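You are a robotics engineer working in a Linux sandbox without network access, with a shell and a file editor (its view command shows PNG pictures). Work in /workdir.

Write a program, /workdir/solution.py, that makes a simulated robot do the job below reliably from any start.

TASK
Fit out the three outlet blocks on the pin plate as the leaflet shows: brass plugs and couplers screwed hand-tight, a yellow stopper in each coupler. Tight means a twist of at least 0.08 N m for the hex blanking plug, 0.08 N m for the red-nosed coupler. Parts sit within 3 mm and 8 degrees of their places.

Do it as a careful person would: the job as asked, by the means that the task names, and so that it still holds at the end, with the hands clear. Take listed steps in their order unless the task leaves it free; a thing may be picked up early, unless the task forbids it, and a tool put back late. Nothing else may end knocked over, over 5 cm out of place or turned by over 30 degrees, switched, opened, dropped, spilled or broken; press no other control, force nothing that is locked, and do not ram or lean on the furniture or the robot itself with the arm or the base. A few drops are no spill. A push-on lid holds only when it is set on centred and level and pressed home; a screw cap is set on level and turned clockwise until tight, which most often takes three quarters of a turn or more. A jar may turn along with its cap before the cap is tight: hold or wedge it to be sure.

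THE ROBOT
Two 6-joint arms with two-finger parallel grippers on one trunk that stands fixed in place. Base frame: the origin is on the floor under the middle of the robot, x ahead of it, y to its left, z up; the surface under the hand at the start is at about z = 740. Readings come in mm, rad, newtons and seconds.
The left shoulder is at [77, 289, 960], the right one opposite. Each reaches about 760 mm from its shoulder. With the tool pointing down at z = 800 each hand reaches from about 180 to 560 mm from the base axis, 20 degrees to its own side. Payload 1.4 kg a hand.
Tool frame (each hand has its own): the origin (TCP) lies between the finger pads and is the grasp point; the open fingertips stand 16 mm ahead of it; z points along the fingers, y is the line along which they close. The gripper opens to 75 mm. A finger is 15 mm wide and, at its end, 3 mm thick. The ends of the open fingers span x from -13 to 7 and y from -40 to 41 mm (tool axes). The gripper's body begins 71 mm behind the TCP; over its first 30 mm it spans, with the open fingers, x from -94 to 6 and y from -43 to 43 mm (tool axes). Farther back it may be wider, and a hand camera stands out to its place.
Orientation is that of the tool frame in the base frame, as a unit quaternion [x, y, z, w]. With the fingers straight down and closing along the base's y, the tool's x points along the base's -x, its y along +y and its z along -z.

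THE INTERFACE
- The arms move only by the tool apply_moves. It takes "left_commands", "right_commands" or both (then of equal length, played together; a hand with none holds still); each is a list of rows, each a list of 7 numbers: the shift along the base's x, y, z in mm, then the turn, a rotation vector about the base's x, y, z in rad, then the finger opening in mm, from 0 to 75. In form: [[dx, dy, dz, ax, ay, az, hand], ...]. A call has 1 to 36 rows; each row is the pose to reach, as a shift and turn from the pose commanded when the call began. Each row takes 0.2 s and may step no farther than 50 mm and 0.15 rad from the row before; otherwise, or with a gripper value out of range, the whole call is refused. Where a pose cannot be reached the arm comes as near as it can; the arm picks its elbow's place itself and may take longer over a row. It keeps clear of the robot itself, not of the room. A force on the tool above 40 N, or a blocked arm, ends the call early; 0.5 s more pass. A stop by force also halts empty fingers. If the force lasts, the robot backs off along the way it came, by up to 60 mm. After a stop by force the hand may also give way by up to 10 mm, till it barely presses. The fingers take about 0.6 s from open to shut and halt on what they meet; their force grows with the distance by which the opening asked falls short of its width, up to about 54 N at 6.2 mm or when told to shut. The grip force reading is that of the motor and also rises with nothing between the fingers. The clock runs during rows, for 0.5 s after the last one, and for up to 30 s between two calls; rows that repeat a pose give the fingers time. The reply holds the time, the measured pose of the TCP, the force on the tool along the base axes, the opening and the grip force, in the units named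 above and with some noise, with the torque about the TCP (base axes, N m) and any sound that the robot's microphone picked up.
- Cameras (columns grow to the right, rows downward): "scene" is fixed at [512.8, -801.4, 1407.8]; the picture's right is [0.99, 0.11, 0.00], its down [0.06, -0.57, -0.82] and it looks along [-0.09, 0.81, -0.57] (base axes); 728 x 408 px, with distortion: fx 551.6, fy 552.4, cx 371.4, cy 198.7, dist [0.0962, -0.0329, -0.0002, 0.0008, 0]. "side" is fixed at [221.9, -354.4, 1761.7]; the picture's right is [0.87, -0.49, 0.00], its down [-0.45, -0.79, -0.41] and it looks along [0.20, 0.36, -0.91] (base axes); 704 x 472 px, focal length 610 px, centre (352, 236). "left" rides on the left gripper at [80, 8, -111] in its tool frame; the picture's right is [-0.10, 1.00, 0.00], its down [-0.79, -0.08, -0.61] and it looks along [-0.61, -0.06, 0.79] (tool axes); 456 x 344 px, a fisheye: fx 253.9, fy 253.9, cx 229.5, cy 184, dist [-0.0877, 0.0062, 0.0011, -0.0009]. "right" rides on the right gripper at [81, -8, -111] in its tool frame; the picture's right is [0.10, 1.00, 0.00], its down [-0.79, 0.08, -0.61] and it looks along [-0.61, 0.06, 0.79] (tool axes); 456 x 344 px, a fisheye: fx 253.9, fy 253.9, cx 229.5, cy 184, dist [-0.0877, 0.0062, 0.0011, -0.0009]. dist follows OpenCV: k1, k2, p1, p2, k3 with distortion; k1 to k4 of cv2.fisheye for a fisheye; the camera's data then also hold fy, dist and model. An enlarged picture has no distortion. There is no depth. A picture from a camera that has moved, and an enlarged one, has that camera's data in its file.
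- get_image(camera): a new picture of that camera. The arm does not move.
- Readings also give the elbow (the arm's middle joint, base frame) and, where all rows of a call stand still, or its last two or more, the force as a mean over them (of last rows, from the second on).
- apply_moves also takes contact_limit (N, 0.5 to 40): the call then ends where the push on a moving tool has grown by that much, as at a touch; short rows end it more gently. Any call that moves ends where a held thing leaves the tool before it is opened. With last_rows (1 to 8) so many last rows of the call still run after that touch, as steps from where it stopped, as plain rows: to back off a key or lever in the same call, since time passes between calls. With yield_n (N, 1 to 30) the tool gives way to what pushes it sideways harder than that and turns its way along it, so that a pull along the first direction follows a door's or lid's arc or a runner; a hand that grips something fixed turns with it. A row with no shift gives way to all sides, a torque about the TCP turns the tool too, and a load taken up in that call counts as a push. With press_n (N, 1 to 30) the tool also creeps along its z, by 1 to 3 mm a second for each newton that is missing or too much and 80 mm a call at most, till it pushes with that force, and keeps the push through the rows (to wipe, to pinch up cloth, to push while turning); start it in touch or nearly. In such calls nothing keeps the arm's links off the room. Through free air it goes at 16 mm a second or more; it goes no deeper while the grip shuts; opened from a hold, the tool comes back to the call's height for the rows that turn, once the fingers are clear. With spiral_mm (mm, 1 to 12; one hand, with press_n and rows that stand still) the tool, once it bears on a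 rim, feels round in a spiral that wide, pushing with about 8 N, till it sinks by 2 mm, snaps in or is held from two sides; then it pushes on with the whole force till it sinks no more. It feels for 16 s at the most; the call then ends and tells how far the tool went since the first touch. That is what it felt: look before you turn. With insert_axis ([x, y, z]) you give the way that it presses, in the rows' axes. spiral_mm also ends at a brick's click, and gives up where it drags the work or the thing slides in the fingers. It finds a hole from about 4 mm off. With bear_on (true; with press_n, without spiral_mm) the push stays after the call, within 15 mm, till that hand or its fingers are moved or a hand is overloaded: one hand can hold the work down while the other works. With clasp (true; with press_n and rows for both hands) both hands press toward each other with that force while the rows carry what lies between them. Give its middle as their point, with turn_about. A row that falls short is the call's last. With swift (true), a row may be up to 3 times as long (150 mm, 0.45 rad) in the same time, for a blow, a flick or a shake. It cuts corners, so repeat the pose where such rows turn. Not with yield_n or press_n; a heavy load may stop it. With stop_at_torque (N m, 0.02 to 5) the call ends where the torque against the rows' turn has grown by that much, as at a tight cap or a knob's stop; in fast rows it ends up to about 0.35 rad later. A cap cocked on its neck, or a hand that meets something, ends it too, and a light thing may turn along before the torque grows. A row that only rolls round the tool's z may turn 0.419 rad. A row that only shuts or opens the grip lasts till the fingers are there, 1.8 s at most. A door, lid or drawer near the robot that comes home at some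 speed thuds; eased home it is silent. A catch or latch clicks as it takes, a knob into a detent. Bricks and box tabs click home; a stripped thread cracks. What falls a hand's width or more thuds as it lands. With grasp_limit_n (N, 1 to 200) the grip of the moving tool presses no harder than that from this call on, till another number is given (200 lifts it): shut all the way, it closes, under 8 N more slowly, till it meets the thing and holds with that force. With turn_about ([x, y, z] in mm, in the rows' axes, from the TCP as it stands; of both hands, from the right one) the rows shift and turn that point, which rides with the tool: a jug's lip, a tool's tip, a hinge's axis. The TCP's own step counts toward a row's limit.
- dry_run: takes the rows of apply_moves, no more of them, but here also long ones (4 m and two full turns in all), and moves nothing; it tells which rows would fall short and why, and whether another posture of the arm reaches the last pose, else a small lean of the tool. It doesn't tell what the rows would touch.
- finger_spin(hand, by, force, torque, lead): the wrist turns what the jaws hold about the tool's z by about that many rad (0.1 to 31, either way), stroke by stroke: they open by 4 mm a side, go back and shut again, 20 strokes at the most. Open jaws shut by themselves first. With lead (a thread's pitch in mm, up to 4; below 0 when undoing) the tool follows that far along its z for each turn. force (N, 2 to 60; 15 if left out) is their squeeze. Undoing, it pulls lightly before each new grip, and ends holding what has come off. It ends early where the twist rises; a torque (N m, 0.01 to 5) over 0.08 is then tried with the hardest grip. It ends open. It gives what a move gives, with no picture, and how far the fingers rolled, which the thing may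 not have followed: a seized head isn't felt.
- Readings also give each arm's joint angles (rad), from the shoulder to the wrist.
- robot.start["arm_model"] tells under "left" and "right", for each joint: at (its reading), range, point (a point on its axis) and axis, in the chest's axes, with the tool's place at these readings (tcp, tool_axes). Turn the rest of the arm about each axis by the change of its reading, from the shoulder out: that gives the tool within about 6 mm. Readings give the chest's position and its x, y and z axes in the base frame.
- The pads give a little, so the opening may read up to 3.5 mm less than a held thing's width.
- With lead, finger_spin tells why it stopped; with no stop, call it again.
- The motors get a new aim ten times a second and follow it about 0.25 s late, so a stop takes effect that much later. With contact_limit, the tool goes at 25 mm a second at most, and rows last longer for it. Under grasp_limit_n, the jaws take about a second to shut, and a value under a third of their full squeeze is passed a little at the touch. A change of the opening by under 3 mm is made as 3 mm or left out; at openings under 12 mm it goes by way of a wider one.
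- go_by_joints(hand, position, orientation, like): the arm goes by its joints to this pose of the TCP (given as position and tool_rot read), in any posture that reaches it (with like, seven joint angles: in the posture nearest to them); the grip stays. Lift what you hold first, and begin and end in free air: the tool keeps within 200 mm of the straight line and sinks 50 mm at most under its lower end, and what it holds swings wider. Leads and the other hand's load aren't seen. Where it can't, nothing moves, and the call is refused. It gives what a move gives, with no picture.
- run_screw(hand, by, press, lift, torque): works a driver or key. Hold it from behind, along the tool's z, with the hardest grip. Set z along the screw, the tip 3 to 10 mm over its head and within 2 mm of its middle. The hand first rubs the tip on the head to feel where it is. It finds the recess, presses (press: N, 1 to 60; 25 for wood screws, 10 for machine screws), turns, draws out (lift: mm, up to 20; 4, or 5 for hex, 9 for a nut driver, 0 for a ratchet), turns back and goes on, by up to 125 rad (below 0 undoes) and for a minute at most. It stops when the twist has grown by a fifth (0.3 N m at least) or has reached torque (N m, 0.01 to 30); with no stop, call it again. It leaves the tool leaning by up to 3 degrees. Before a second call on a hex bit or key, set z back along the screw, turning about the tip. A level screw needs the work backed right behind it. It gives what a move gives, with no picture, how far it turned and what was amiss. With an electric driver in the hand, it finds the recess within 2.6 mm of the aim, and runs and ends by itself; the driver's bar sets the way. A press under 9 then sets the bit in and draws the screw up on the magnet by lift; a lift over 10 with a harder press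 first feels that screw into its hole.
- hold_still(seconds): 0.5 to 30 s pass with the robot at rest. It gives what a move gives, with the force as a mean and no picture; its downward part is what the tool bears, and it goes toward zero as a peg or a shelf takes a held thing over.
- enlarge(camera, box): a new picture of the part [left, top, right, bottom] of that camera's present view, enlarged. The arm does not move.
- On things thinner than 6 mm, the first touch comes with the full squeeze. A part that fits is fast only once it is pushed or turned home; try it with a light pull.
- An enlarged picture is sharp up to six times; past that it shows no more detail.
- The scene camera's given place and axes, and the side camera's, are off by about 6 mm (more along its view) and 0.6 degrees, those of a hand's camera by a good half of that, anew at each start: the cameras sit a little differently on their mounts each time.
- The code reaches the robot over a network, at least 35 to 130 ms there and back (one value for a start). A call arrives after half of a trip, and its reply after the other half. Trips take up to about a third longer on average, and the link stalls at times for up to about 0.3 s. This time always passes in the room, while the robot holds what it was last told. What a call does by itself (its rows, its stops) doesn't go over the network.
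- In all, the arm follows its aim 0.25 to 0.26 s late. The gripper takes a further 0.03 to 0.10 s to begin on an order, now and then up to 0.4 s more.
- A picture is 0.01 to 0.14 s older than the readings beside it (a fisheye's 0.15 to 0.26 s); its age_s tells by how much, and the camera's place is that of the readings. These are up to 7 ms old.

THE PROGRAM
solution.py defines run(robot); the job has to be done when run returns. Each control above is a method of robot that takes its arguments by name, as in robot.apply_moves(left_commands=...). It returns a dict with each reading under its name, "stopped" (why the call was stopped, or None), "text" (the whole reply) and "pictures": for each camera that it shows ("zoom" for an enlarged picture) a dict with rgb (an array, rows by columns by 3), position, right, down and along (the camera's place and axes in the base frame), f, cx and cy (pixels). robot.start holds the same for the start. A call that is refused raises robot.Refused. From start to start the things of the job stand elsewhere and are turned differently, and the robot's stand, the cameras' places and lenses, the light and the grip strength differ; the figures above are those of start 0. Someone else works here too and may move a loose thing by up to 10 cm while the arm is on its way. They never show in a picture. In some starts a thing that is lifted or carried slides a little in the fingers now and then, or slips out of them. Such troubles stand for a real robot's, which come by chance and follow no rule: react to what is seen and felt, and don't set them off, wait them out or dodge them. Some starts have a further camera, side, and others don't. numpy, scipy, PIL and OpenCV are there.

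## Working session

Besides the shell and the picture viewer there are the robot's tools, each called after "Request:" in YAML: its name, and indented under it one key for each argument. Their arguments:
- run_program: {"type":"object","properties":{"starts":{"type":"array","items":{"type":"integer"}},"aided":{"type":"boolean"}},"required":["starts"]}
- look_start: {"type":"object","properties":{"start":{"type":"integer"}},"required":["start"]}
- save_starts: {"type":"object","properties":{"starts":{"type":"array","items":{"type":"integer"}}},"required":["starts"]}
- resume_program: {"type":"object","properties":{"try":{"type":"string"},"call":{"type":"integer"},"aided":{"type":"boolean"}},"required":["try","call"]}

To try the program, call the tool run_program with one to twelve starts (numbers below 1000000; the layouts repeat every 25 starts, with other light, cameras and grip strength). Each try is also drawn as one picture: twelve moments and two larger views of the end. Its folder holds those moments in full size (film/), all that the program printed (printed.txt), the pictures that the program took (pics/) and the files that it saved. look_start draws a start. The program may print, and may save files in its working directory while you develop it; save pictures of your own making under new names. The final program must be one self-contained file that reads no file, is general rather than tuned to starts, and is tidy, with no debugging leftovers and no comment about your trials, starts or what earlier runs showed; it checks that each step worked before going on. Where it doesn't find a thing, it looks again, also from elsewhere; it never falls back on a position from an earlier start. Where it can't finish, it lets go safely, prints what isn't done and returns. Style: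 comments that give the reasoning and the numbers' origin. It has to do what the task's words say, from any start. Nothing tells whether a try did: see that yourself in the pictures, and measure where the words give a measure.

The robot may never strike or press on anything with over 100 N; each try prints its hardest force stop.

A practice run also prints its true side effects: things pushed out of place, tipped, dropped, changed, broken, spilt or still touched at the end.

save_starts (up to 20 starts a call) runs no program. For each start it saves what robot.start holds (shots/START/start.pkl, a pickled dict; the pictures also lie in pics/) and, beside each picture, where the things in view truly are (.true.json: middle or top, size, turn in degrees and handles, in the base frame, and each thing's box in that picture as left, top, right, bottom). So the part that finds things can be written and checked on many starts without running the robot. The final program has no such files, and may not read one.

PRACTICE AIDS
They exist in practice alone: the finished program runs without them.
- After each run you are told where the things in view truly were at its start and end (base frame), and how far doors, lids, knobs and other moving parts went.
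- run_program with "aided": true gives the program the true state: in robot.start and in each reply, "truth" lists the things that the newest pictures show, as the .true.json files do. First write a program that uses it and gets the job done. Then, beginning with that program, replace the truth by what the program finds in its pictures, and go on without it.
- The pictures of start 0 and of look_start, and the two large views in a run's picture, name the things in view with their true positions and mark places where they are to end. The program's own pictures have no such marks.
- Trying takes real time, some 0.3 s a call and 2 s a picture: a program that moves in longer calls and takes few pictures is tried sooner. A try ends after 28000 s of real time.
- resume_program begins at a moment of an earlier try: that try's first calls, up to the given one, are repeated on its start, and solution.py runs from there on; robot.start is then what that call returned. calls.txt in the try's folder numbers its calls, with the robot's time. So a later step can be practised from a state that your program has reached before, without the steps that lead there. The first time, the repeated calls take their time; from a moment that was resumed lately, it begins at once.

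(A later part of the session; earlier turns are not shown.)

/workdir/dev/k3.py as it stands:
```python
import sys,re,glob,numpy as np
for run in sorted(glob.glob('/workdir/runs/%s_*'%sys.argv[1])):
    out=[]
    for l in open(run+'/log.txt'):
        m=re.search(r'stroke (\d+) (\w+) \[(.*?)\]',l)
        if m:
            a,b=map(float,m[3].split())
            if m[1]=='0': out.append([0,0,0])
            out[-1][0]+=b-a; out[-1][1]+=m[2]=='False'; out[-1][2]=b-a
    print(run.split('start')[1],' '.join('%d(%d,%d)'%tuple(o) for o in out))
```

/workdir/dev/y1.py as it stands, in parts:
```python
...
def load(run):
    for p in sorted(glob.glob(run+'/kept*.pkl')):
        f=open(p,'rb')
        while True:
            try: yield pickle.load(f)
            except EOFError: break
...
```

Request:
run_program:
  starts: [119,123,106,124,100,101,103,104,109,112,118,121]
  aided: true

```text
start 119: the program ran to its end; ended at 1841 s after 917 calls; force stops 0; side effects: none; picture: runs/039_start119/film.png
truly, at the start (base frame, mm): twin-port outlet block middle [418.0, 235.0, 765.0], turned 0.0 degrees; yellow dust stopper middle [211.0, -195.0, 761.0], turned 180.0 degrees; twin-port outlet block middle [418.0, 322.0, 765.0], turned 0.0 degrees; yellow dust stopper middle [209.0, -41.0, 761.0], turned -149.0 degrees; twin-port outlet block middle [216.0, 49.0, 765.0], turned -2.0 degrees; yellow dust stopper middle [260.0, -250.0, 761.0], turned -90.0 degrees; hex blanking plug middle [520.0, -32.0, 751.0], turned 53.0 degrees; red-nosed coupler middle [471.0, -76.0, 762.0], turned -62.0 degrees; hex blanking plug middle [525.0, -193.0, 751.0], turned -77.0 degrees; red-nosed coupler middle [476.0, -129.0, 761.0], turned 165.0 degrees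; hex blanking plug middle [450.0, -305.0, 751.0], turned 147.0 degrees; red-nosed coupler middle [182.0, -261.0, 757.0], turned -53.0 degrees; outlet parts board middle [345.0, 35.0, 749.0], turned -90.0 degrees; pin plate middle [387.0, 35.0, 762.0], turned -90.0 degrees; outlet block leaflet middle [664.0, -9.0, 873.0], turned -94.0 degrees
truly, at the end (base frame, mm): twin-port outlet block middle [383.0, 121.0, 776.0], turned 0.0 degrees; yellow dust stopper middle [415.0, -51.0, 833.0], turned 97.0 degrees; twin-port outlet block middle [383.0, 35.0, 776.0], turned -1.0 degrees; yellow dust stopper middle [414.0, 121.0, 833.0], turned -92.0 degrees; twin-port outlet block middle [383.0, -50.0, 776.0], turned -1.0 degrees; yellow dust stopper middle [415.0, 34.0, 833.0], turned -121.0 degrees; hex blanking plug middle [374.0, 121.0, 792.0], turned 106.0 degrees; red-nosed coupler middle [415.0, 35.0, 807.0], turned 161.0 degrees; hex blanking plug middle [375.0, 35.0, 792.0], turned -46.0 degrees; red-nosed coupler middle [415.0, -50.0, 807.0], turned -104.0 degrees; hex blanking plug middle [375.0, -50.0, 792.0], turned -167.0 degrees; red-nosed coupler middle [414.0, 121.0, 807.0], turned 98.0 degrees

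start 123: the program ran to its end; ended at 1857 s after 933 calls; force stops 0; side effects: none; picture: runs/039_start123/film.png
truly, at the start (base frame, mm): twin-port outlet block middle [468.0, 285.0, 765.0], turned 0.0 degrees; yellow dust stopper middle [229.0, -73.0, 749.0], turned 54.0 degrees; twin-port outlet block middle [468.0, 372.0, 765.0], turned 0.0 degrees; yellow dust stopper middle [275.0, 19.0, 761.0], turned 90.0 degrees; twin-port outlet block middle [303.0, 227.0, 765.0], turned -80.0 degrees; yellow dust stopper middle [310.0, -200.0, 761.0], turned -90.0 degrees; hex blanking plug middle [533.0, -177.0, 763.0], turned 61.0 degrees; red-nosed coupler middle [563.0, 64.0, 755.0], turned 56.0 degrees; hex blanking plug middle [561.0, -121.0, 751.0], turned -98.0 degrees; red-nosed coupler middle [539.0, -47.0, 761.0], turned 146.0 degrees; hex blanking plug middle [395.0, -200.0, 763.0], turned -90.0 degrees; red-nosed coupler middle [526.0, 118.0, 761.0], turned 56.0 degrees; outlet parts board middle [395.0, 85.0, 749.0], turned -90.0 degrees; pin plate middle [437.0, 85.0, 762.0], turned -90.0 degrees; outlet block leaflet middle [715.0, 58.0, 873.0], turned -91.0 degrees
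truly, at the end (base frame, mm): twin-port outlet block middle [435.0, 85.0, 776.0], turned 0.0 degrees; yellow dust stopper middle [466.0, 85.0, 833.0], turned 129.0 degrees; twin-port outlet block middle [435.0, 0.0, 776.0], turned 0.0 degrees; yellow dust stopper middle [465.0, 170.0, 833.0], turned 164.0 degrees; twin-port outlet block middle [433.0, 170.0, 776.0], turned 0.0 degrees; yellow dust stopper middle [467.0, -1.0, 833.0], turned -146.0 degrees; hex blanking plug middle [426.0, 85.0, 792.0], turned 133.0 degrees; red-nosed coupler middle [465.0, 170.0, 807.0], turned 75.0 degrees; hex blanking plug middle [427.0, 0.0, 792.0], turned 15.0 degrees; red-nosed coupler middle [467.0, -1.0, 807.0], turned -91.0 degrees; hex blanking plug middle [425.0, 170.0, 792.0], turned -1.0 degrees; red-nosed coupler middle [466.0, 85.0, 807.0], turned 9.0 degrees
With the coupler of the middle outlet: the arm stopped: stopped in row 8 (left hand): the held thing left the tool; the commanded pose is now the measured one.
With the coupler of the right outlet: the arm stopped: stopped in row 7 (right hand): the held thing left the tool; the commanded pose is now the measured one.

start 106: the program ran to its end; ended at 2156 s after 1083 calls; force stops 0; side effects: none; picture: runs/039_start106/film.png
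truly, at the start (base frame, mm): twin-port outlet block middle [518.0, 285.0, 765.0], turned 0.0 degrees; yellow dust stopper middle [343.0, -34.0, 761.0], turned 98.0 degrees; twin-port outlet block middle [518.0, 372.0, 765.0], turned 0.0 degrees; yellow dust stopper middle [384.0, -7.0, 761.0], turned -170.0 degrees; twin-port outlet block middle [392.0, 353.0, 765.0], turned 15.0 degrees; yellow dust stopper middle [360.0, -200.0, 761.0], turned -90.0 degrees; hex blanking plug middle [570.0, -5.0, 763.0], turned 92.0 degrees; red-nosed coupler middle [591.0, -98.0, 762.0], turned 60.0 degrees; hex blanking plug middle [609.0, -20.0, 751.0], turned 80.0 degrees; red-nosed coupler middle [582.0, 46.0, 762.0], turned -155.0 degrees; hex blanking plug middle [265.0, 48.0, 749.0], turned -84.0 degrees; red-nosed coupler middle [553.0, -241.0, 762.0], turned 89.0 degrees; outlet parts board middle [445.0, 85.0, 749.0], turned -90.0 degrees; pin plate middle [487.0, 85.0, 762.0], turned -90.0 degrees
truly, at the end (base frame, mm): twin-port outlet block middle [483.0, 0.0, 776.0], turned -1.0 degrees; yellow dust stopper middle [514.0, 85.0, 833.0], turned 118.0 degrees; twin-port outlet block middle [483.0, 85.0, 776.0], turned -1.0 degrees; yellow dust stopper middle [515.0, 170.0, 833.0], turned -137.0 degrees; twin-port outlet block middle [483.0, 170.0, 776.0], turned -1.0 degrees; yellow dust stopper middle [514.0, -1.0, 833.0], turned 2.0 degrees; hex blanking plug middle [475.0, 170.0, 792.0], turned 59.0 degrees; red-nosed coupler middle [515.0, -1.0, 807.0], turned 172.0 degrees; hex blanking plug middle [475.0, 85.0, 792.0], turned 179.0 degrees; red-nosed coupler middle [515.0, 170.0, 807.0], turned -31.0 degrees; hex blanking plug middle [475.0, 0.0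, 793.0], turned 125.0 degrees; red-nosed coupler middle [515.0, 85.0, 807.0], turned -107.0 degrees
With the block of the left outlet: the arm stopped: stopped in row 9 (left hand): the held thing left the tool; the commanded pose is now the measured one.
With the plug of the right outlet: the arm stopped: stopped in row 4 (left hand): the held thing left the tool; the commanded pose is now the measured one.

start 124: the program ran to its end; ended at 1782 s after 844 calls; force stops 0; side effects: none; picture: runs/039_start124/film.png
truly, at the start (base frame, mm): twin-port outlet block middle [418.0, 185.0, 765.0], turned 0.0 degrees; yellow dust stopper middle [284.0, -139.0, 761.0], turned 178.0 degrees; twin-port outlet block middle [418.0, 272.0, 765.0], turned 0.0 degrees; yellow dust stopper middle [288.0, -87.0, 761.0], turned -158.0 degrees; twin-port outlet block middle [218.0, 165.0, 765.0], turned 163.0 degrees; yellow dust stopper middle [260.0, -300.0, 761.0], turned -90.0 degrees; hex blanking plug middle [491.0, -137.0, 763.0], turned -13.0 degrees; red-nosed coupler middle [430.0, -190.0, 777.0], turned -90.0 degrees; hex blanking plug middle [492.0, -246.0, 763.0], turned -86.0 degrees; red-nosed coupler middle [534.0, -51.0, 749.0], turned 138.0 degrees; hex blanking plug middle [345.0, -300.0, 763.0], turned -90.0 degrees; red-nosed coupler middle [180.0, -253.0, 749.0], turned 1.0 degrees; pin plate middle [387.0, -15.0, 762.0], turned -90.0 degrees; outlet parts board middle [345.0, -15.0, 749.0], turned -90.0 degrees; outlet block leaflet middle [676.0, -18.0, 873.0], turned -94.0 degrees
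truly, at the end (base frame, mm): twin-port outlet block middle [383.0, 71.0, 776.0], turned -1.0 degrees; yellow dust stopper middle [415.0, -15.0, 833.0], turned 118.0 degrees; twin-port outlet block middle [383.0, -14.0, 776.0], turned -1.0 degrees; yellow dust stopper middle [415.0, 70.0, 833.0], turned -97.0 degrees; twin-port outlet block middle [383.0, -99.0, 776.0], turned -1.0 degrees; yellow dust stopper middle [415.0, -100.0, 833.0], turned -48.0 degrees; hex blanking plug middle [375.0, 71.0, 792.0], turned 73.0 degrees; red-nosed coupler middle [415.0, 70.0, 807.0], turned -114.0 degrees; hex blanking plug middle [375.0, -14.0, 792.0], turned 73.0 degrees; red-nosed coupler middle [415.0, -15.0, 807.0], turned -18.0 degrees; hex blanking plug middle [375.0, -99.0, 792.0], turned 14.0 degrees; red-nosed coupler middle [415.0, -100.0, 807.0], turned -124.0 degrees

start 100: the program ran to its end; ended at 1930 s after 944 calls; force stops 0; side effects: none; picture: runs/039_start100/film.png
truly, at the start (base frame, mm): twin-port outlet block middle [468.0, 235.0, 765.0], turned 0.0 degrees; yellow dust stopper middle [225.0, -190.0, 749.0], turned -95.0 degrees; twin-port outlet block middle [468.0, 322.0, 765.0], turned 0.0 degrees; yellow dust stopper middle [310.0, -195.0, 761.0], turned -90.0 degrees; twin-port outlet block middle [267.0, 216.0, 765.0], turned 33.0 degrees; yellow dust stopper middle [310.0, -250.0, 761.0], turned -90.0 degrees; hex blanking plug middle [544.0, -7.0, 763.0], turned 80.0 degrees; red-nosed coupler middle [551.0, -169.0, 760.0], turned 86.0 degrees; hex blanking plug middle [532.0, -111.0, 763.0], turned 153.0 degrees; red-nosed coupler middle [480.0, -195.0, 777.0], turned -90.0 degrees; hex blanking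 plug middle [395.0, -250.0, 763.0], turned -90.0 degrees; red-nosed coupler middle [527.0, -251.0, 762.0], turned -11.0 degrees; outlet parts board middle [395.0, 35.0, 749.0], turned -90.0 degrees; pin plate middle [437.0, 35.0, 762.0], turned -90.0 degrees
truly, at the end (base frame, mm): twin-port outlet block middle [432.0, 34.0, 776.0], turned 0.0 degrees; yellow dust stopper middle [464.0, -51.0, 833.0], turned -137.0 degrees; twin-port outlet block middle [433.0, 120.0, 776.0], turned -1.0 degrees; yellow dust stopper middle [465.0, 120.0, 833.0], turned -105.0 degrees; twin-port outlet block middle [433.0, -50.0, 776.0], turned -1.0 degrees; yellow dust stopper middle [464.0, 34.0, 833.0], turned 13.0 degrees; hex blanking plug middle [425.0, 120.0, 792.0], turned 104.0 degrees; red-nosed coupler middle [464.0, 34.0, 807.0], turned 79.0 degrees; hex blanking plug middle [424.0, -50.0, 792.0], turned -120.0 degrees; red-nosed coupler middle [465.0, 120.0, 807.0], turned 97.0 degrees; hex blanking plug middle [424.0, 34.0, 792.0], turned 15.0 degrees; red-nosed coupler middle [464.0, -50.0, 807.0], turned -179.0 degrees

start 101: the program ran to its end; ended at 1862 s after 903 calls; force stops 0; side effects: none; picture: runs/039_start101/film.png
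truly, at the start (base frame, mm): twin-port outlet block middle [468.0, 335.0, 765.0], turned 0.0 degrees; yellow dust stopper middle [291.0, 54.0, 761.0], turned 41.0 degrees; twin-port outlet block middle [468.0, 422.0, 765.0], turned 0.0 degrees; yellow dust stopper middle [310.0, -95.0, 761.0], turned -90.0 degrees; twin-port outlet block middle [276.0, 186.0, 765.0], turned 60.0 degrees; yellow dust stopper middle [310.0, -150.0, 761.0], turned -90.0 degrees; hex blanking plug middle [578.0, -32.0, 751.0], turned 86.0 degrees; red-nosed coupler middle [543.0, 25.0, 762.0], turned 35.0 degrees; hex blanking plug middle [395.0, -95.0, 763.0], turned -90.0 degrees; red-nosed coupler middle [530.0, -142.0, 761.0], turned 157.0 degrees; hex blanking plug middle [270.0, -133.0, 763.0], turned -83.0 degrees; red-nosed coupler middle [481.0, -211.0, 756.0], turned 166.0 degrees; outlet parts board middle [395.0, 135.0, 749.0], turned -90.0 degrees; pin plate middle [437.0, 135.0, 762.0], turned -90.0 degrees
truly, at the end (base frame, mm): twin-port outlet block middle [433.0, 220.0, 776.0], turned 0.0 degrees; yellow dust stopper middle [465.0, 220.0, 833.0], turned 99.0 degrees; twin-port outlet block middle [434.0, 135.0, 776.0], turned 0.0 degrees; yellow dust stopper middle [466.0, 134.0, 833.0], turned -57.0 degrees; twin-port outlet block middle [435.0, 50.0, 776.0], turned 0.0 degrees; yellow dust stopper middle [466.0, 51.0, 833.0], turned -56.0 degrees; hex blanking plug middle [427.0, 50.0, 792.0], turned -133.0 degrees; red-nosed coupler middle [467.0, 51.0, 807.0], turned -167.0 degrees; hex blanking plug middle [425.0, 220.0, 792.0], turned 0.0 degrees; red-nosed coupler middle [466.0, 135.0, 807.0], turned -50.0 degrees; hex blanking plug middle [426.0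, 135.0, 792.0], turned -75.0 degrees; red-nosed coupler middle [465.0, 220.0, 807.0], turned -52.0 degrees; pin plate middle [438.0, 135.0, 762.0], turned -90.0 degrees; outlet parts board middle [395.0, 135.0, 749.0], turned -90.0 degrees
With the plug of the right outlet: a plug is no longer where it was.

start 103: the program ran to its end; ended at 1876 s after 940 calls; force stops 0; side effects: none; picture: runs/039_start103/film.png
truly, at the start (base frame, mm): twin-port outlet block middle [468.0, 135.0, 765.0], turned 0.0 degrees; yellow dust stopper middle [228.0, -297.0, 749.0], turned 27.0 degrees; twin-port outlet block middle [468.0, 222.0, 765.0], turned 0.0 degrees; yellow dust stopper middle [255.0, -239.0, 761.0], turned -118.0 degrees; twin-port outlet block middle [289.0, 244.0, 765.0], turned -146.0 degrees; yellow dust stopper middle [310.0, -350.0, 761.0], turned -90.0 degrees; hex blanking plug middle [543.0, -127.0, 763.0], turned -178.0 degrees; red-nosed coupler middle [531.0, -197.0, 762.0], turned -28.0 degrees; hex blanking plug middle [396.0, -239.0, 763.0], turned 113.0 degrees; red-nosed coupler middle [573.0, -268.0, 749.0], turned -128.0 degrees; hex blanking plug middle [395.0, -350.0, 763.0], turned -90.0 degrees; red-nosed coupler middle [233.0, -351.0, 757.0], turned -131.0 degrees; outlet parts board middle [395.0, -65.0, 749.0], turned -90.0 degrees; pin plate middle [437.0, -65.0, 762.0], turned -90.0 degrees
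truly, at the end (base frame, mm): twin-port outlet block middle [433.0, -65.0, 776.0], turned -1.0 degrees; yellow dust stopper middle [464.0, -150.0, 833.0], turned 162.0 degrees; twin-port outlet block middle [433.0, 20.0, 776.0], turned -1.0 degrees; yellow dust stopper middle [464.0, 20.0, 833.0], turned -77.0 degrees; twin-port outlet block middle [433.0, -150.0, 776.0], turned -1.0 degrees; yellow dust stopper middle [464.0, -66.0, 833.0], turned 5.0 degrees; hex blanking plug middle [425.0, -149.0, 792.0], turned -46.0 degrees; red-nosed coupler middle [465.0, -65.0, 807.0], turned -103.0 degrees; hex blanking plug middle [425.0, 21.0, 792.0], turned 134.0 degrees; red-nosed coupler middle [465.0, -150.0, 807.0], turned -107.0 degrees; hex blanking plug middle [425.0, -65.0, 792.0], turned 15.0 degrees; red-nosed coupler middle [465.0, 20.0, 807.0], turned 165.0 degrees
With the block of the left outlet: a block is no longer where it was.

start 104: the program ran to its end; ended at 2101 s after 1072 calls; force stops 0; side effects: none; picture: runs/039_start104/film.png
truly, at the start (base frame, mm): twin-port outlet block middle [518.0, 135.0, 765.0], turned 0.0 degrees; yellow dust stopper middle [285.0, -249.0, 749.0], turned -79.0 degrees; twin-port outlet block middle [518.0, 222.0, 765.0], turned 0.0 degrees; yellow dust stopper middle [348.0, -165.0, 761.0], turned 139.0 degrees; twin-port outlet block middle [353.0, 126.0, 765.0], turned -94.0 degrees; yellow dust stopper middle [360.0, -350.0, 761.0], turned -90.0 degrees; hex blanking plug middle [570.0, -104.0, 763.0], turned 28.0 degrees; red-nosed coupler middle [583.0, -325.0, 762.0], turned 162.0 degrees; hex blanking plug middle [445.0, -295.0, 763.0], turned -90.0 degrees; red-nosed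 coupler middle [608.0, -192.0, 757.0], turned 107.0 degrees; hex blanking plug middle [518.0, -386.0, 763.0], turned 27.0 degrees; red-nosed coupler middle [607.0, -388.0, 758.0], turned 110.0 degrees; outlet parts board middle [445.0, -65.0, 749.0], turned -90.0 degrees; pin plate middle [487.0, -65.0, 762.0], turned -90.0 degrees
truly, at the end (base frame, mm): twin-port outlet block middle [483.0, -150.0, 776.0], turned -1.0 degrees; yellow dust stopper middle [514.0, -150.0, 833.0], turned 58.0 degrees; twin-port outlet block middle [483.0, -65.0, 776.0], turned -1.0 degrees; yellow dust stopper middle [514.0, 21.0, 833.0], turned 162.0 degrees; twin-port outlet block middle [483.0, 20.0, 776.0], turned 0.0 degrees; yellow dust stopper middle [514.0, -66.0, 833.0], turned -120.0 degrees; hex blanking plug middle [475.0, -65.0, 792.0], turned 119.0 degrees; red-nosed coupler middle [515.0, -151.0, 807.0], turned -91.0 degrees; hex blanking plug middle [475.0, -150.0, 792.0], turned 58.0 degrees; red-nosed coupler middle [514.0, 20.0, 807.0], turned -45.0 degrees; hex blanking plug middle [474.0, 20.0, 792.0], turned 179.0 degrees; red-nosed coupler middle [515.0, -66.0, 807.0], turned 39.0 degrees
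With the block of the middle outlet: the arm stopped: stopped in row 10 (left hand): the held thing left the tool; the commanded pose is now the measured one.
With the plug of the middle outlet: the arm stopped: stopped in row 10 (right hand): the held thing left the tool; the commanded pose is now the measured one.
With the plug of the right outlet: the arm stopped: stopped in row 11 (right hand): the held thing left the tool; the commanded pose is now the measured one.

start 109: the program ran to its end; ended at 1892 s after 885 calls; force stops 0; side effects: none; picture: runs/039_start109/film.png
truly, at the start (base frame, mm): twin-port outlet block middle [518.0, 235.0, 765.0], turned 0.0 degrees; yellow dust stopper middle [314.0, -186.0, 761.0], turned -81.0 degrees; twin-port outlet block middle [518.0, 322.0, 765.0], turned 0.0 degrees; yellow dust stopper middle [307.0, -130.0, 761.0], turned 141.0 degrees; twin-port outlet block middle [336.0, 48.0, 765.0], turned 99.0 degrees; yellow dust stopper middle [360.0, -250.0, 761.0], turned -90.0 degrees; hex blanking plug middle [611.0, -146.0, 751.0], turned -174.0 degrees; red-nosed coupler middle [627.0, -35.0, 750.0], turned 38.0 degrees; hex blanking plug middle [445.0, -195.0, 763.0], turned -90.0 degrees; red-nosed coupler middle [574.0, -201.0, 762.0], turned 179.0 degrees; hex blanking plug middle [529.0, -307.0, 751.0], turned -63.0 degrees; red-nosed coupler middle [609.0, -298.0, 756.0], turned -104.0 degrees; outlet parts board middle [445.0, 35.0, 749.0], turned -90.0 degrees; pin plate middle [487.0, 35.0, 762.0], turned -90.0 degrees
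truly, at the end (base frame, mm): twin-port outlet block middle [483.0, 35.0, 776.0], turned -1.0 degrees; yellow dust stopper middle [514.0, 35.0, 833.0], turned -72.0 degrees; twin-port outlet block middle [483.0, 120.0, 776.0], turned -1.0 degrees; yellow dust stopper middle [515.0, 120.0, 833.0], turned -159.0 degrees; twin-port outlet block middle [483.0, -50.0, 776.0], turned -1.0 degrees; yellow dust stopper middle [515.0, -51.0, 833.0], turned -145.0 degrees; hex blanking plug middle [474.0, 35.0, 792.0], turned -106.0 degrees; red-nosed coupler middle [514.0, -51.0, 807.0], turned -160.0 degrees; hex blanking plug middle [475.0, 120.0, 792.0], turned -1.0 degrees; red-nosed coupler middle [514.0, 35.0, 807.0], turned 170.0 degrees; hex blanking plug middle [474.0, -50.0, 792.0], turned 119.0 degrees; red-nosed coupler middle [515.0, 120.0, 807.0], turned 57.0 degrees

start 112: the program ran to its end; ended at 1896 s after 963 calls; force stops 0; side effects: none; picture: runs/039_start112/film.png
truly, at the start (base frame, mm): twin-port outlet block middle [468.0, 135.0, 765.0], turned 0.0 degrees; yellow dust stopper middle [277.0, -176.0, 761.0], turned 20.0 degrees; twin-port outlet block middle [468.0, 222.0, 765.0], turned 0.0 degrees; yellow dust stopper middle [250.0, -239.0, 761.0], turned 119.0 degrees; twin-port outlet block middle [345.0, 197.0, 765.0], turned 173.0 degrees; yellow dust stopper middle [310.0, -350.0, 761.0], turned -90.0 degrees; hex blanking plug middle [555.0, -260.0, 752.0], turned -106.0 degrees; red-nosed coupler middle [572.0, -210.0, 750.0], turned 148.0 degrees; hex blanking plug middle [523.0, -204.0, 763.0], turned 102.0 degrees; red-nosed coupler middle [557.0, -307.0, 757.0], turned 49.0 degrees; hex blanking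 plug middle [495.0, -410.0, 751.0], turned -33.0 degrees; red-nosed coupler middle [544.0, -409.0, 756.0], turned -176.0 degrees; outlet parts board middle [395.0, -65.0, 749.0], turned -90.0 degrees; pin plate middle [437.0, -65.0, 762.0], turned -90.0 degrees
truly, at the end (base frame, mm): twin-port outlet block middle [434.0, -65.0, 776.0], turned -1.0 degrees; yellow dust stopper middle [464.0, 20.0, 833.0], turned 83.0 degrees; twin-port outlet block middle [433.0, 20.0, 776.0], turned 0.0 degrees; yellow dust stopper middle [465.0, -66.0, 833.0], turned 57.0 degrees; twin-port outlet block middle [434.0, -150.0, 776.0], turned -1.0 degrees; yellow dust stopper middle [465.0, -151.0, 833.0], turned -177.0 degrees; hex blanking plug middle [426.0, -150.0, 792.0], turned 41.0 degrees; red-nosed coupler middle [466.0, -151.0, 807.0], turned -121.0 degrees; hex blanking plug middle [425.0, -65.0, 792.0], turned -166.0 degrees; red-nosed coupler middle [465.0, -66.0, 807.0], turned 173.0 degrees; hex blanking plug middle [425.0, 20.0, 792.0], turned 134.0 degrees; red-nosed coupler middle [465.0, 20.0, 807.0], turned 160.0 degrees

start 118: the program ran to its end; ended at 2148 s after 1069 calls; force stops 0; side effects: none; picture: runs/039_start118/film.png
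truly, at the start (base frame, mm): twin-port outlet block middle [518.0, 285.0, 765.0], turned 0.0 degrees; yellow dust stopper middle [338.0, -1.0, 761.0], turned -63.0 degrees; twin-port outlet block middle [518.0, 372.0, 765.0], turned 0.0 degrees; yellow dust stopper middle [257.0, -120.0, 749.0], turned -91.0 degrees; twin-port outlet block middle [302.0, 304.0, 765.0], turned -149.0 degrees; yellow dust stopper middle [360.0, -200.0, 761.0], turned -90.0 degrees; hex blanking plug middle [445.0, -90.0, 763.0], turned -90.0 degrees; red-nosed coupler middle [630.0, 16.0, 750.0], turned -56.0 degrees; hex blanking plug middle [570.0, -122.0, 763.0], turned -76.0 degrees; red-nosed coupler middle [573.0, 73.0, 762.0], turned -118.0 degrees; hex blanking plug middle [558.0, -266.0, 749.0], turned -3.0 degrees; red-nosed coupler middle [605.0, -201.0, 758.0], turned 79.0 degrees; outlet parts board middle [445.0, 85.0, 749.0], turned -90.0 degrees; pin plate middle [487.0, 85.0, 762.0], turned -90.0 degrees
truly, at the end (base frame, mm): twin-port outlet block middle [483.0, 86.0, 776.0], turned 0.0 degrees; yellow dust stopper middle [515.0, 170.0, 833.0], turned -25.0 degrees; twin-port outlet block middle [483.0, 170.0, 776.0], turned -1.0 degrees; yellow dust stopper middle [514.0, -1.0, 833.0], turned 24.0 degrees; twin-port outlet block middle [483.0, 0.0, 776.0], turned -1.0 degrees; yellow dust stopper middle [514.0, 85.0, 833.0], turned -46.0 degrees; hex blanking plug middle [475.0, 170.0, 792.0], turned -2.0 degrees; red-nosed coupler middle [514.0, 86.0, 807.0], turned -60.0 degrees; hex blanking plug middle [474.0, 86.0, 792.0], turned 60.0 degrees; red-nosed coupler middle [515.0, -1.0, 807.0], turned 88.0 degrees; hex blanking plug middle [475.0,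 0.0, 792.0], turned 134.0 degrees; red-nosed coupler middle [515.0, 170.0, 807.0], turned 93.0 degrees
With the coupler of the left outlet: a coupler is no longer where it was.

start 121: the program ran to its end; ended at 1793 s after 929 calls; force stops 0; side effects: none; picture: runs/039_start121/film.png
truly, at the start (base frame, mm): twin-port outlet block middle [468.0, 135.0, 765.0], turned 0.0 degrees; yellow dust stopper middle [272.0, -229.0, 761.0], turned 24.0 degrees; twin-port outlet block middle [468.0, 222.0, 765.0], turned 0.0 degrees; yellow dust stopper middle [226.0, -288.0, 749.0], turned -13.0 degrees; twin-port outlet block middle [283.0, 25.0, 765.0], turned 178.0 degrees; yellow dust stopper middle [310.0, -350.0, 761.0], turned -90.0 degrees; hex blanking plug middle [570.0, -115.0, 751.0], turned -89.0 degrees; red-nosed coupler middle [564.0, -63.0, 755.0], turned -106.0 degrees; hex blanking plug middle [395.0, -295.0, 763.0], turned -90.0 degrees; red-nosed coupler middle [560.0, -154.0, 750.0], turned -5.0 degrees; hex blanking plug middle [264.0, -340.0, 763.0], turned -59.0 degrees; red-nosed coupler middle [498.0, -389.0, 761.0], turned 87.0 degrees; outlet parts board middle [395.0, -65.0, 749.0], turned -90.0 degrees; pin plate middle [437.0, -65.0, 762.0], turned -90.0 degrees
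truly, at the end (base frame, mm): twin-port outlet block middle [432.0, 20.0, 776.0], turned 1.0 degrees; yellow dust stopper middle [464.0, 20.0, 833.0], turned 75.0 degrees; twin-port outlet block middle [434.0, -65.0, 776.0], turned 0.0 degrees; yellow dust stopper middle [466.0, -151.0, 833.0], turned 114.0 degrees; twin-port outlet block middle [435.0, -150.0, 776.0], turned -1.0 degrees; yellow dust stopper middle [466.0, -65.0, 833.0], turned -133.0 degrees; hex blanking plug middle [426.0, -150.0, 792.0], turned -45.0 degrees; red-nosed coupler middle [464.0, 21.0, 807.0], turned 55.0 degrees; hex blanking plug middle [424.0, 20.0, 792.0], turned 16.0 degrees; red-nosed coupler middle [466.0, -151.0, 807.0], turned -170.0 degrees; hex blanking plug middle [426.0, -65.0, 792.0], turned 75.0 degrees; red-nosed coupler middle [466.0, -65.0, 807.0], turned -105.0 degrees
With the coupler of the right outlet: a coupler is no longer where it was.
```

```bash
cd /workdir && grep -H -e TROUBLE -e 'TRUE NEW' -e CRASH runs/039_*/log.txt | cut -c1-220 | head -60; python3 dev/k3.py 039; cat dev/hooks.py
```

```text
runs/039_start101/log.txt: 711 TRUE NEW PLACE plug [-76. 112. 763.] tilt 0
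runs/039_start101/log.txt: 714 TROUBLE a plug is no longer where it was 
runs/039_start103/log.txt: 129 TRUE NEW PLACE block [ 12. 226. 765.] tilt 0
runs/039_start103/log.txt: 132 TROUBLE a block is no longer where it was 
runs/039_start104/log.txt: 239 TROUBLE the arm stopped: stopped in row 10 (left hand): the held thing left the tool; the commanded pose is now the measured one 
runs/039_start104/log.txt: 586 TRUE NEW PLACE plug [  51. -235.  769.] tilt 180
runs/039_start104/log.txt: 589 TROUBLE the arm stopped: stopped in row 10 (right hand): the held thing left the tool; the commanded pose is now the measured one 
runs/039_start104/log.txt: 835 TRUE NEW PLACE plug [  81. -282.  765.] tilt 92
runs/039_start104/log.txt: 838 TROUBLE the arm stopped: stopped in row 11 (right hand): the held thing left the tool; the commanded pose is now the measured one 
runs/039_start106/log.txt: 103 TRUE NEW PLACE coupler [139. -31. 761.] tilt 88
runs/039_start106/log.txt: 105 TROUBLE the arm stopped: stopped in row 9 (left hand): the held thing left the tool; the commanded pose is now the measured one 
runs/039_start106/log.txt: 877 TRUE NEW PLACE plug [-50.  11. 763.] tilt 180
runs/039_start106/log.txt: 879 TROUBLE the arm stopped: stopped in row 4 (left hand): the held thing left the tool; the commanded pose is now the measured one 
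runs/039_start112/log.txt: 126 TRUE NEW PLACE coupler [ 146. -401.  750.] tilt 90
runs/039_start118/log.txt:1054 TRUE NEW PLACE coupler [  92. -212.  767.] tilt 89
runs/039_start118/log.txt:1058 TROUBLE a coupler is no longer where it was 
runs/039_start118/log.txt:1096 TRUE NEW PLACE coupler [  7. 147. 872.] tilt 19
runs/039_start118/log.txt:1105 TRUE NEW PLACE coupler [-71. 231. 847.] tilt 1
runs/039_start118/log.txt:1108 TRUE NEW PLACE coupler [-70. 235. 797.] tilt 2
runs/039_start118/log.txt:1111 TRUE NEW PLACE coupler [-69. 233. 781.] tilt 2
runs/039_start121/log.txt:  67 TRUE NEW PLACE coupler [ 201. -122.  749.] tilt 89
runs/039_start121/log.txt:1277 TROUBLE a coupler is no longer where it was 
runs/039_start123/log.txt:1157 TROUBLE the arm stopped: stopped in row 8 (left hand): the held thing left the tool; the commanded pose is now the measured one 
runs/039_start123/log.txt:1419 TRUE NEW PLACE coupler [  46. -194.  767.] tilt 89
runs/039_start123/log.txt:1421 TROUBLE the arm stopped: stopped in row 7 (right hand): the held thing left the tool; the commanded pose is now the measured one 
100 1083(2,0) 1084(2,1) 1082(2,0) 1086(2,3) 1084(2,2) 1080(2,2)
101 1084(2,1) 1084(2,1) 1083(2,0) 1104(2,11) 1080(2,4) 1089(2,1)
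103 1083(2,0) 1082(2,0) 1082(2,0) 1104(2,1) 1085(2,2) 1089(2,0)
104 1084(2,0) 1083(2,1) 1084(2,0) 1082(2,7) 1092(2,3) 1097(2,10)
106 1084(2,1) 1085(2,1) 1084(2,2) 1095(2,9) 1086(2,1) 1080(2,7)
109 1084(2,0) 1083(2,0) 1083(2,0) 1102(2,2) 1083(2,4) 1098(2,2)
112 1083(2,0) 1084(2,1) 1070(2,0) 1085(2,0) 1089(2,1) 1086(2,1)
118 1083(2,0) 1084(2,1) 1083(2,0) 1095(2,2) 1078(2,1) 1084(2,2)
119 1082(2,1) 1084(2,0) 1084(2,0) 1089(2,1) 1090(2,1) 1087(2,1)
121 1083(2,0) 1083(2,0) 1082(2,0) 1087(2,1) 1084(2,1) 1081(2,5)
123 1083(2,0) 1085(2,2) 1082(2,1) 1086(2,1) 1089(2,11) 1078(2,2)
124 1083(2,0) 1083(2,0) 1083(2,0) 1202(2,1) 1084(2,6) 1088(2,0)
import pickle, time, base64
LOG = open('log.txt', 'w')
PICS, TRUTH, CLOCK = [], {}, [0.0]
KEY = {'twin': 'block', 'hex ': 'plug', 'red-': 'coupler', 'yell': 'stopper'}
BOARD0 = None
def log(*a):
    np.set_printoptions(precision=1, suppress=True, linewidth=220)
    print('%4d' % CLOCK[0], *[f'{x:.2f}' if isinstance(x, (float, np.floating)) else x for x in a], file=LOG, flush=True)
def keep(tag, A, P, **kw):
    d = dict(tag=tag, t=CLOCK[0], png=cv2.imencode('.png', P.rgb)[1], f=P.focal[0], fy=P.focal[1], cx=P.centre[0] + .5, cy=P.centre[1] + .5, eye=P.eye, tool=A.tool, mount=A.mount,
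             opening=A.opening, hand=A.hand, cargo=A.cargo and A.cargo.name, held=A.held, q=A.q, truth=list(TRUTH.get('now', [])), board=BOARD0, clear=cv2.imencode('.png', P.clear)[1], **kw)
    if P.warp is not None: d.update(model='fisheye', dist=list(P.warp[3::-1]))
    with open('kept%02d.pkl' % (CLOCK[0] // 250), 'ab') as f: pickle.dump(d, f)
def heard(A, reply):
    CLOCK[0] = reply['time_s']
    lines = [l for l in reply['text'].split('\n') if 'sound' in l or 'hear' in l or 'short' in l or 'reach' in l]
    if lines or reply['stopped']: log('      !!', reply['stopped'], lines)
def true_near(point):
    ts = [t for t in TRUTH.get('now', []) if t['name'][:4] in KEY]
    if not ts or BOARD0 is None: return ''
    t = min(ts, key=lambda t: distance(np.array(t['centre']) - BOARD0, point))
    return '| true %s off %s yaw %d tilt %d' % (KEY[t['name'][:4]], np.round(point - np.array(t['centre']) + BOARD0, 1), t['yaw'], t['tilt'])
def describe(kind, T):
    c = apply(T, kind.centre)
    return '%s at %s tilt %.0f dir %.0f %s' % (kind.name, np.round(c, 1), np.degrees(np.arccos(np.clip(T[2, 2], -1, 1))), np.degrees(heading(T[:3, 0] if abs(T[2, 2]) > .8 else T[:3, 2])), true_near(c))
def angles(T): return 'yaw %.0f lean %.0f cant %.0f' % tuple(np.degrees([wrap(heading(T[:3, 1]) - np.pi / 2), np.arctan2(-T[2, 0], -T[2, 2]), np.arcsin(np.clip(T[2, 1], -1, 1))]))
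def final_look(job, thing, tool):
    A = job.arm; job.look(); z = job.zoom(thing.centre, thing.kind.size + 12); s, T = follow_up(z, thing.kind, thing.pose, 7)
    keep('final', A, z, kind=thing.kind.name, was=thing.pose, found=T, likeness=s)
    c = apply(inv(A.tool) @ T, thing.kind.centre) - apply(inv(tool), thing.centre)
    log('    final look', s, 'thing off in tool', c, describe(thing.kind, T))
class Spy:
    def __init__(s, robot):
        global BOARD0
        s.r, s.start, s.Refused, s.n, s.tcps = robot, robot.start, robot.Refused, 0, [0 * Z]
        for t in robot.start.get('truth', []):
            if 'board' in t['name']: BOARD0 = np.array(t['centre']) * [1, 1, 0]
            if 'leaflet' in t['name']: log('true leaflet', t['centre'], t['yaw'])
        log('true board', BOARD0)
    def __getattr__(s, name):
        def call(**kw):
            r = getattr(s.r, name)(**kw); s.n += 1
            if r.get('truth'):
                TRUTH['now'] = r['truth']
                tcps = [np.array(r[h + '_position']) for h in SIDE if h + '_position' in r] or s.tcps
                s.tcps = tcps
                for t in r['truth']:
                    if t['name'][:4] in KEY:
                        c = np.array(t['centre'], float); known = TRUTH.setdefault(t['name'], [])
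                        if not any(distance(c, k) < 6 for k in known):
                            if len(known) >= 3 and min(distance(c, p) for p in tcps) > 45 and BOARD0 is not None: log('TRUE NEW PLACE', KEY[t['name'][:4]], c - BOARD0, 'tilt', t['tilt'])
                            known.append(c)
            return r
        return call
def checkpoint(job, name):
    state = dict(arms=[{k: (v.name if k == 'cargo' and v else v) for k, v in A.__dict__.items() if k not in ('robot', 'reply', 'lens', 'partner')} for A in job.arms], active=job.arms.index(job.arm),
                 scene={k: v for k, v in job.scene.__dict__.items() if k != 'things'}, things=[dict(t.__dict__, kind=t.kind.name) for t in job.scene.things], board=BOARD0, n=job.arm.robot.n,
                 slots=[s.thing and job.scene.things.index(s.thing) for s in job.slots])
    pickle.dump(state, open('%s.state' % name, 'wb')); log('checkpoint', name, 'after call', job.arm.robot.n)
def restore(robot):
    global BOARD0
    s = pickle.loads(base64.b64decode(STATE)); K = {k.name: k for k in KINDS}; BOARD0 = s['board']; robot.n = s['n'] + 2
    robot.start = dict(robot.start, pictures={h: robot.r.get_image(camera=h)['pictures'][h] for h in SIDE})
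    job = Job(robot)
    for A, d in zip(job.arms, s['arms']): A.__dict__.update(d, cargo=K.get(d['cargo']))
    job.arm = job.arms[s['active']]; job.scene.__dict__.update(s['scene'])
    for d in s['things']:
        t = Thing(K[d['kind']], d['pose'], 0); t.__dict__.update(d, kind=K[d['kind']]); job.scene.things.append(t)
    for slot, i in zip(job.slots, s['slots']): slot.thing = None if i is None else job.scene.things[i]; slot.done = slot.driven = i is not None
    return job
_run = run
def run(robot):
    import traceback
    try: (resume(Spy(robot)) if 'STATE' in globals() else _run(robot))
    except Exception: log('CRASH', traceback.format_exc()); print('crash')
def resume(robot):
    job = restore(robot)
    try: job.assemble(); job.retire()
    except Trouble as t: log('STOPPED', t)
    log('END')
```

View /workdir/runs/039_start123/film.png

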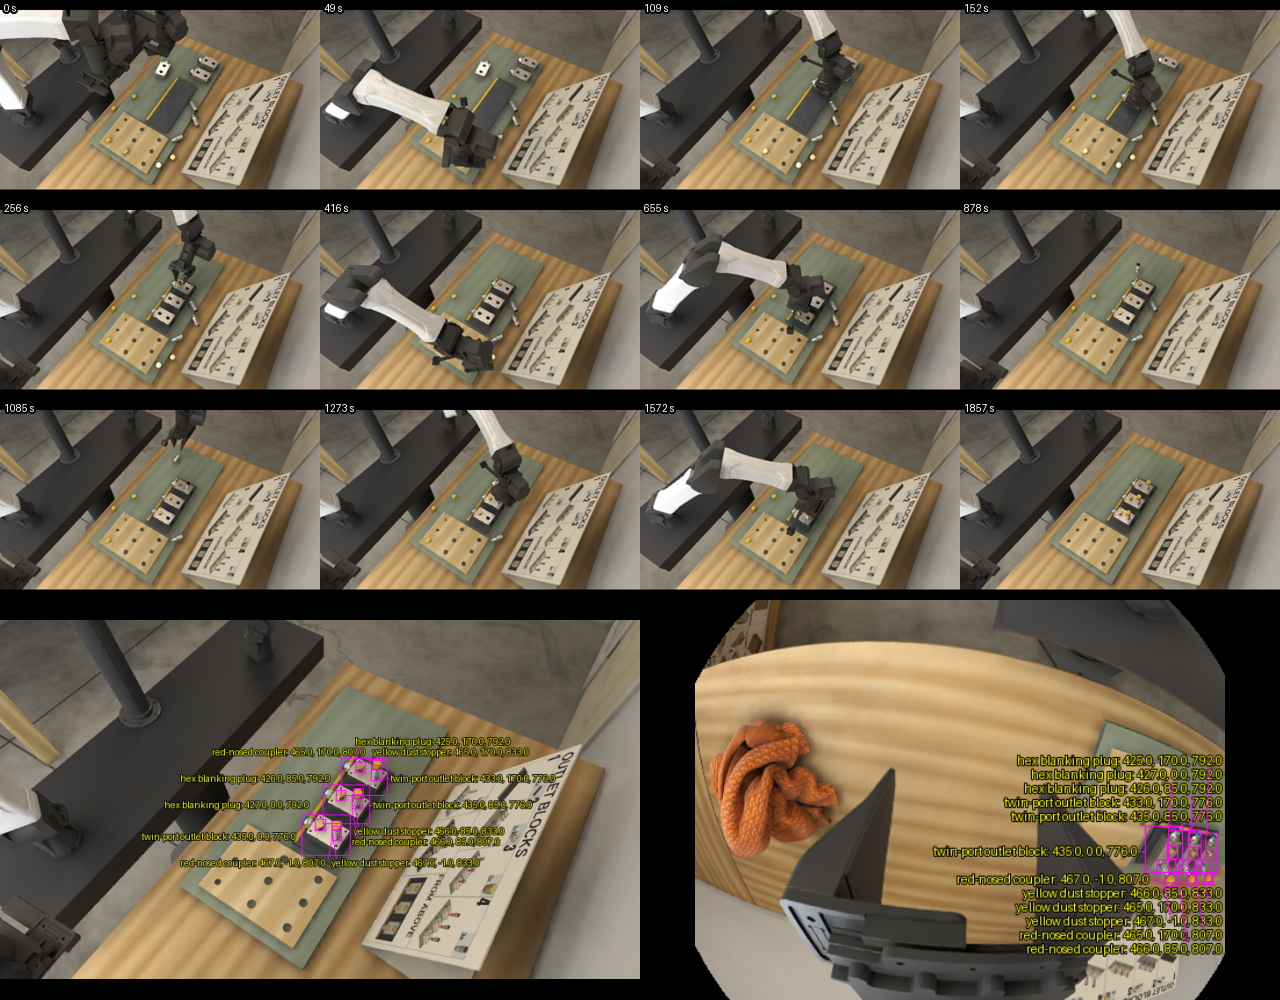

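```bash
cd /workdir && cat > dev/k5.py <<'E'
import sys,glob,pickle,numpy as np
for run in sorted(glob.glob('runs/%s_*'%sys.argv[1])):
    last={};out=[]
    for f in sorted(glob.glob(run+'/kept*.pkl')):
        with open(f,'rb') as h:
            while 1:
                try: d=pickle.load(h)
                except EOFError: break
                for t in d['truth']:
                    if 'board' in t['name'] or 'pin plate' in t['name']:
                        v=tuple(np.round(t['centre'][:2],1))+(t['yaw'],)
                        if last.get(t['name'])!=v:
                            out.append('%d %s %s'%(d['t'],t['name'][-5:],[float(x) for x in v])); last[t['name']]=v
    print(run,'; '.join(out))
E
python3 dev/k5.py 039
```

```text
runs/039_start100 3 plate [437.0, 35.0, -90.0]; 3 board [395.0, 35.0, -90.0]
runs/039_start101 6 board [395.0, 135.0, -90.0]; 6 plate [437.0, 135.0, -90.0]; 1735 plate [438.0, 135.0, -90.0]
runs/039_start103 5 plate [437.0, -65.0, -90.0]; 5 board [395.0, -65.0, -90.0]
runs/039_start104 3 plate [487.0, -65.0, -90.0]; 3 board [445.0, -65.0, -90.0]
runs/039_start106 6 board [445.0, 85.0, -90.0]; 6 plate [487.0, 85.0, -90.0]
runs/039_start109 5 board [445.0, 35.0, -90.0]; 5 plate [487.0, 35.0, -90.0]
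runs/039_start112 5 plate [437.0, -65.0, -90.0]; 5 board [395.0, -65.0, -90.0]
runs/039_start118 3 board [445.0, 85.0, -90.0]; 3 plate [487.0, 85.0, -90.0]
runs/039_start119 5 plate [387.0, 35.0, -90.0]; 5 board [345.0, 35.0, -90.0]
runs/039_start121 5 plate [437.0, -65.0, -90.0]; 5 board [395.0, -65.0, -90.0]; 826 plate [438.0, -65.0, -89.0]
runs/039_start123 5 plate [437.0, 85.0, -90.0]; 5 board [395.0, 85.0, -90.0]; 757 plate [438.0, 84.0, -89.0]
runs/039_start124 3 plate [387.0, -15.0, -90.0]; 3 board [345.0, -15.0, -90.0]
```

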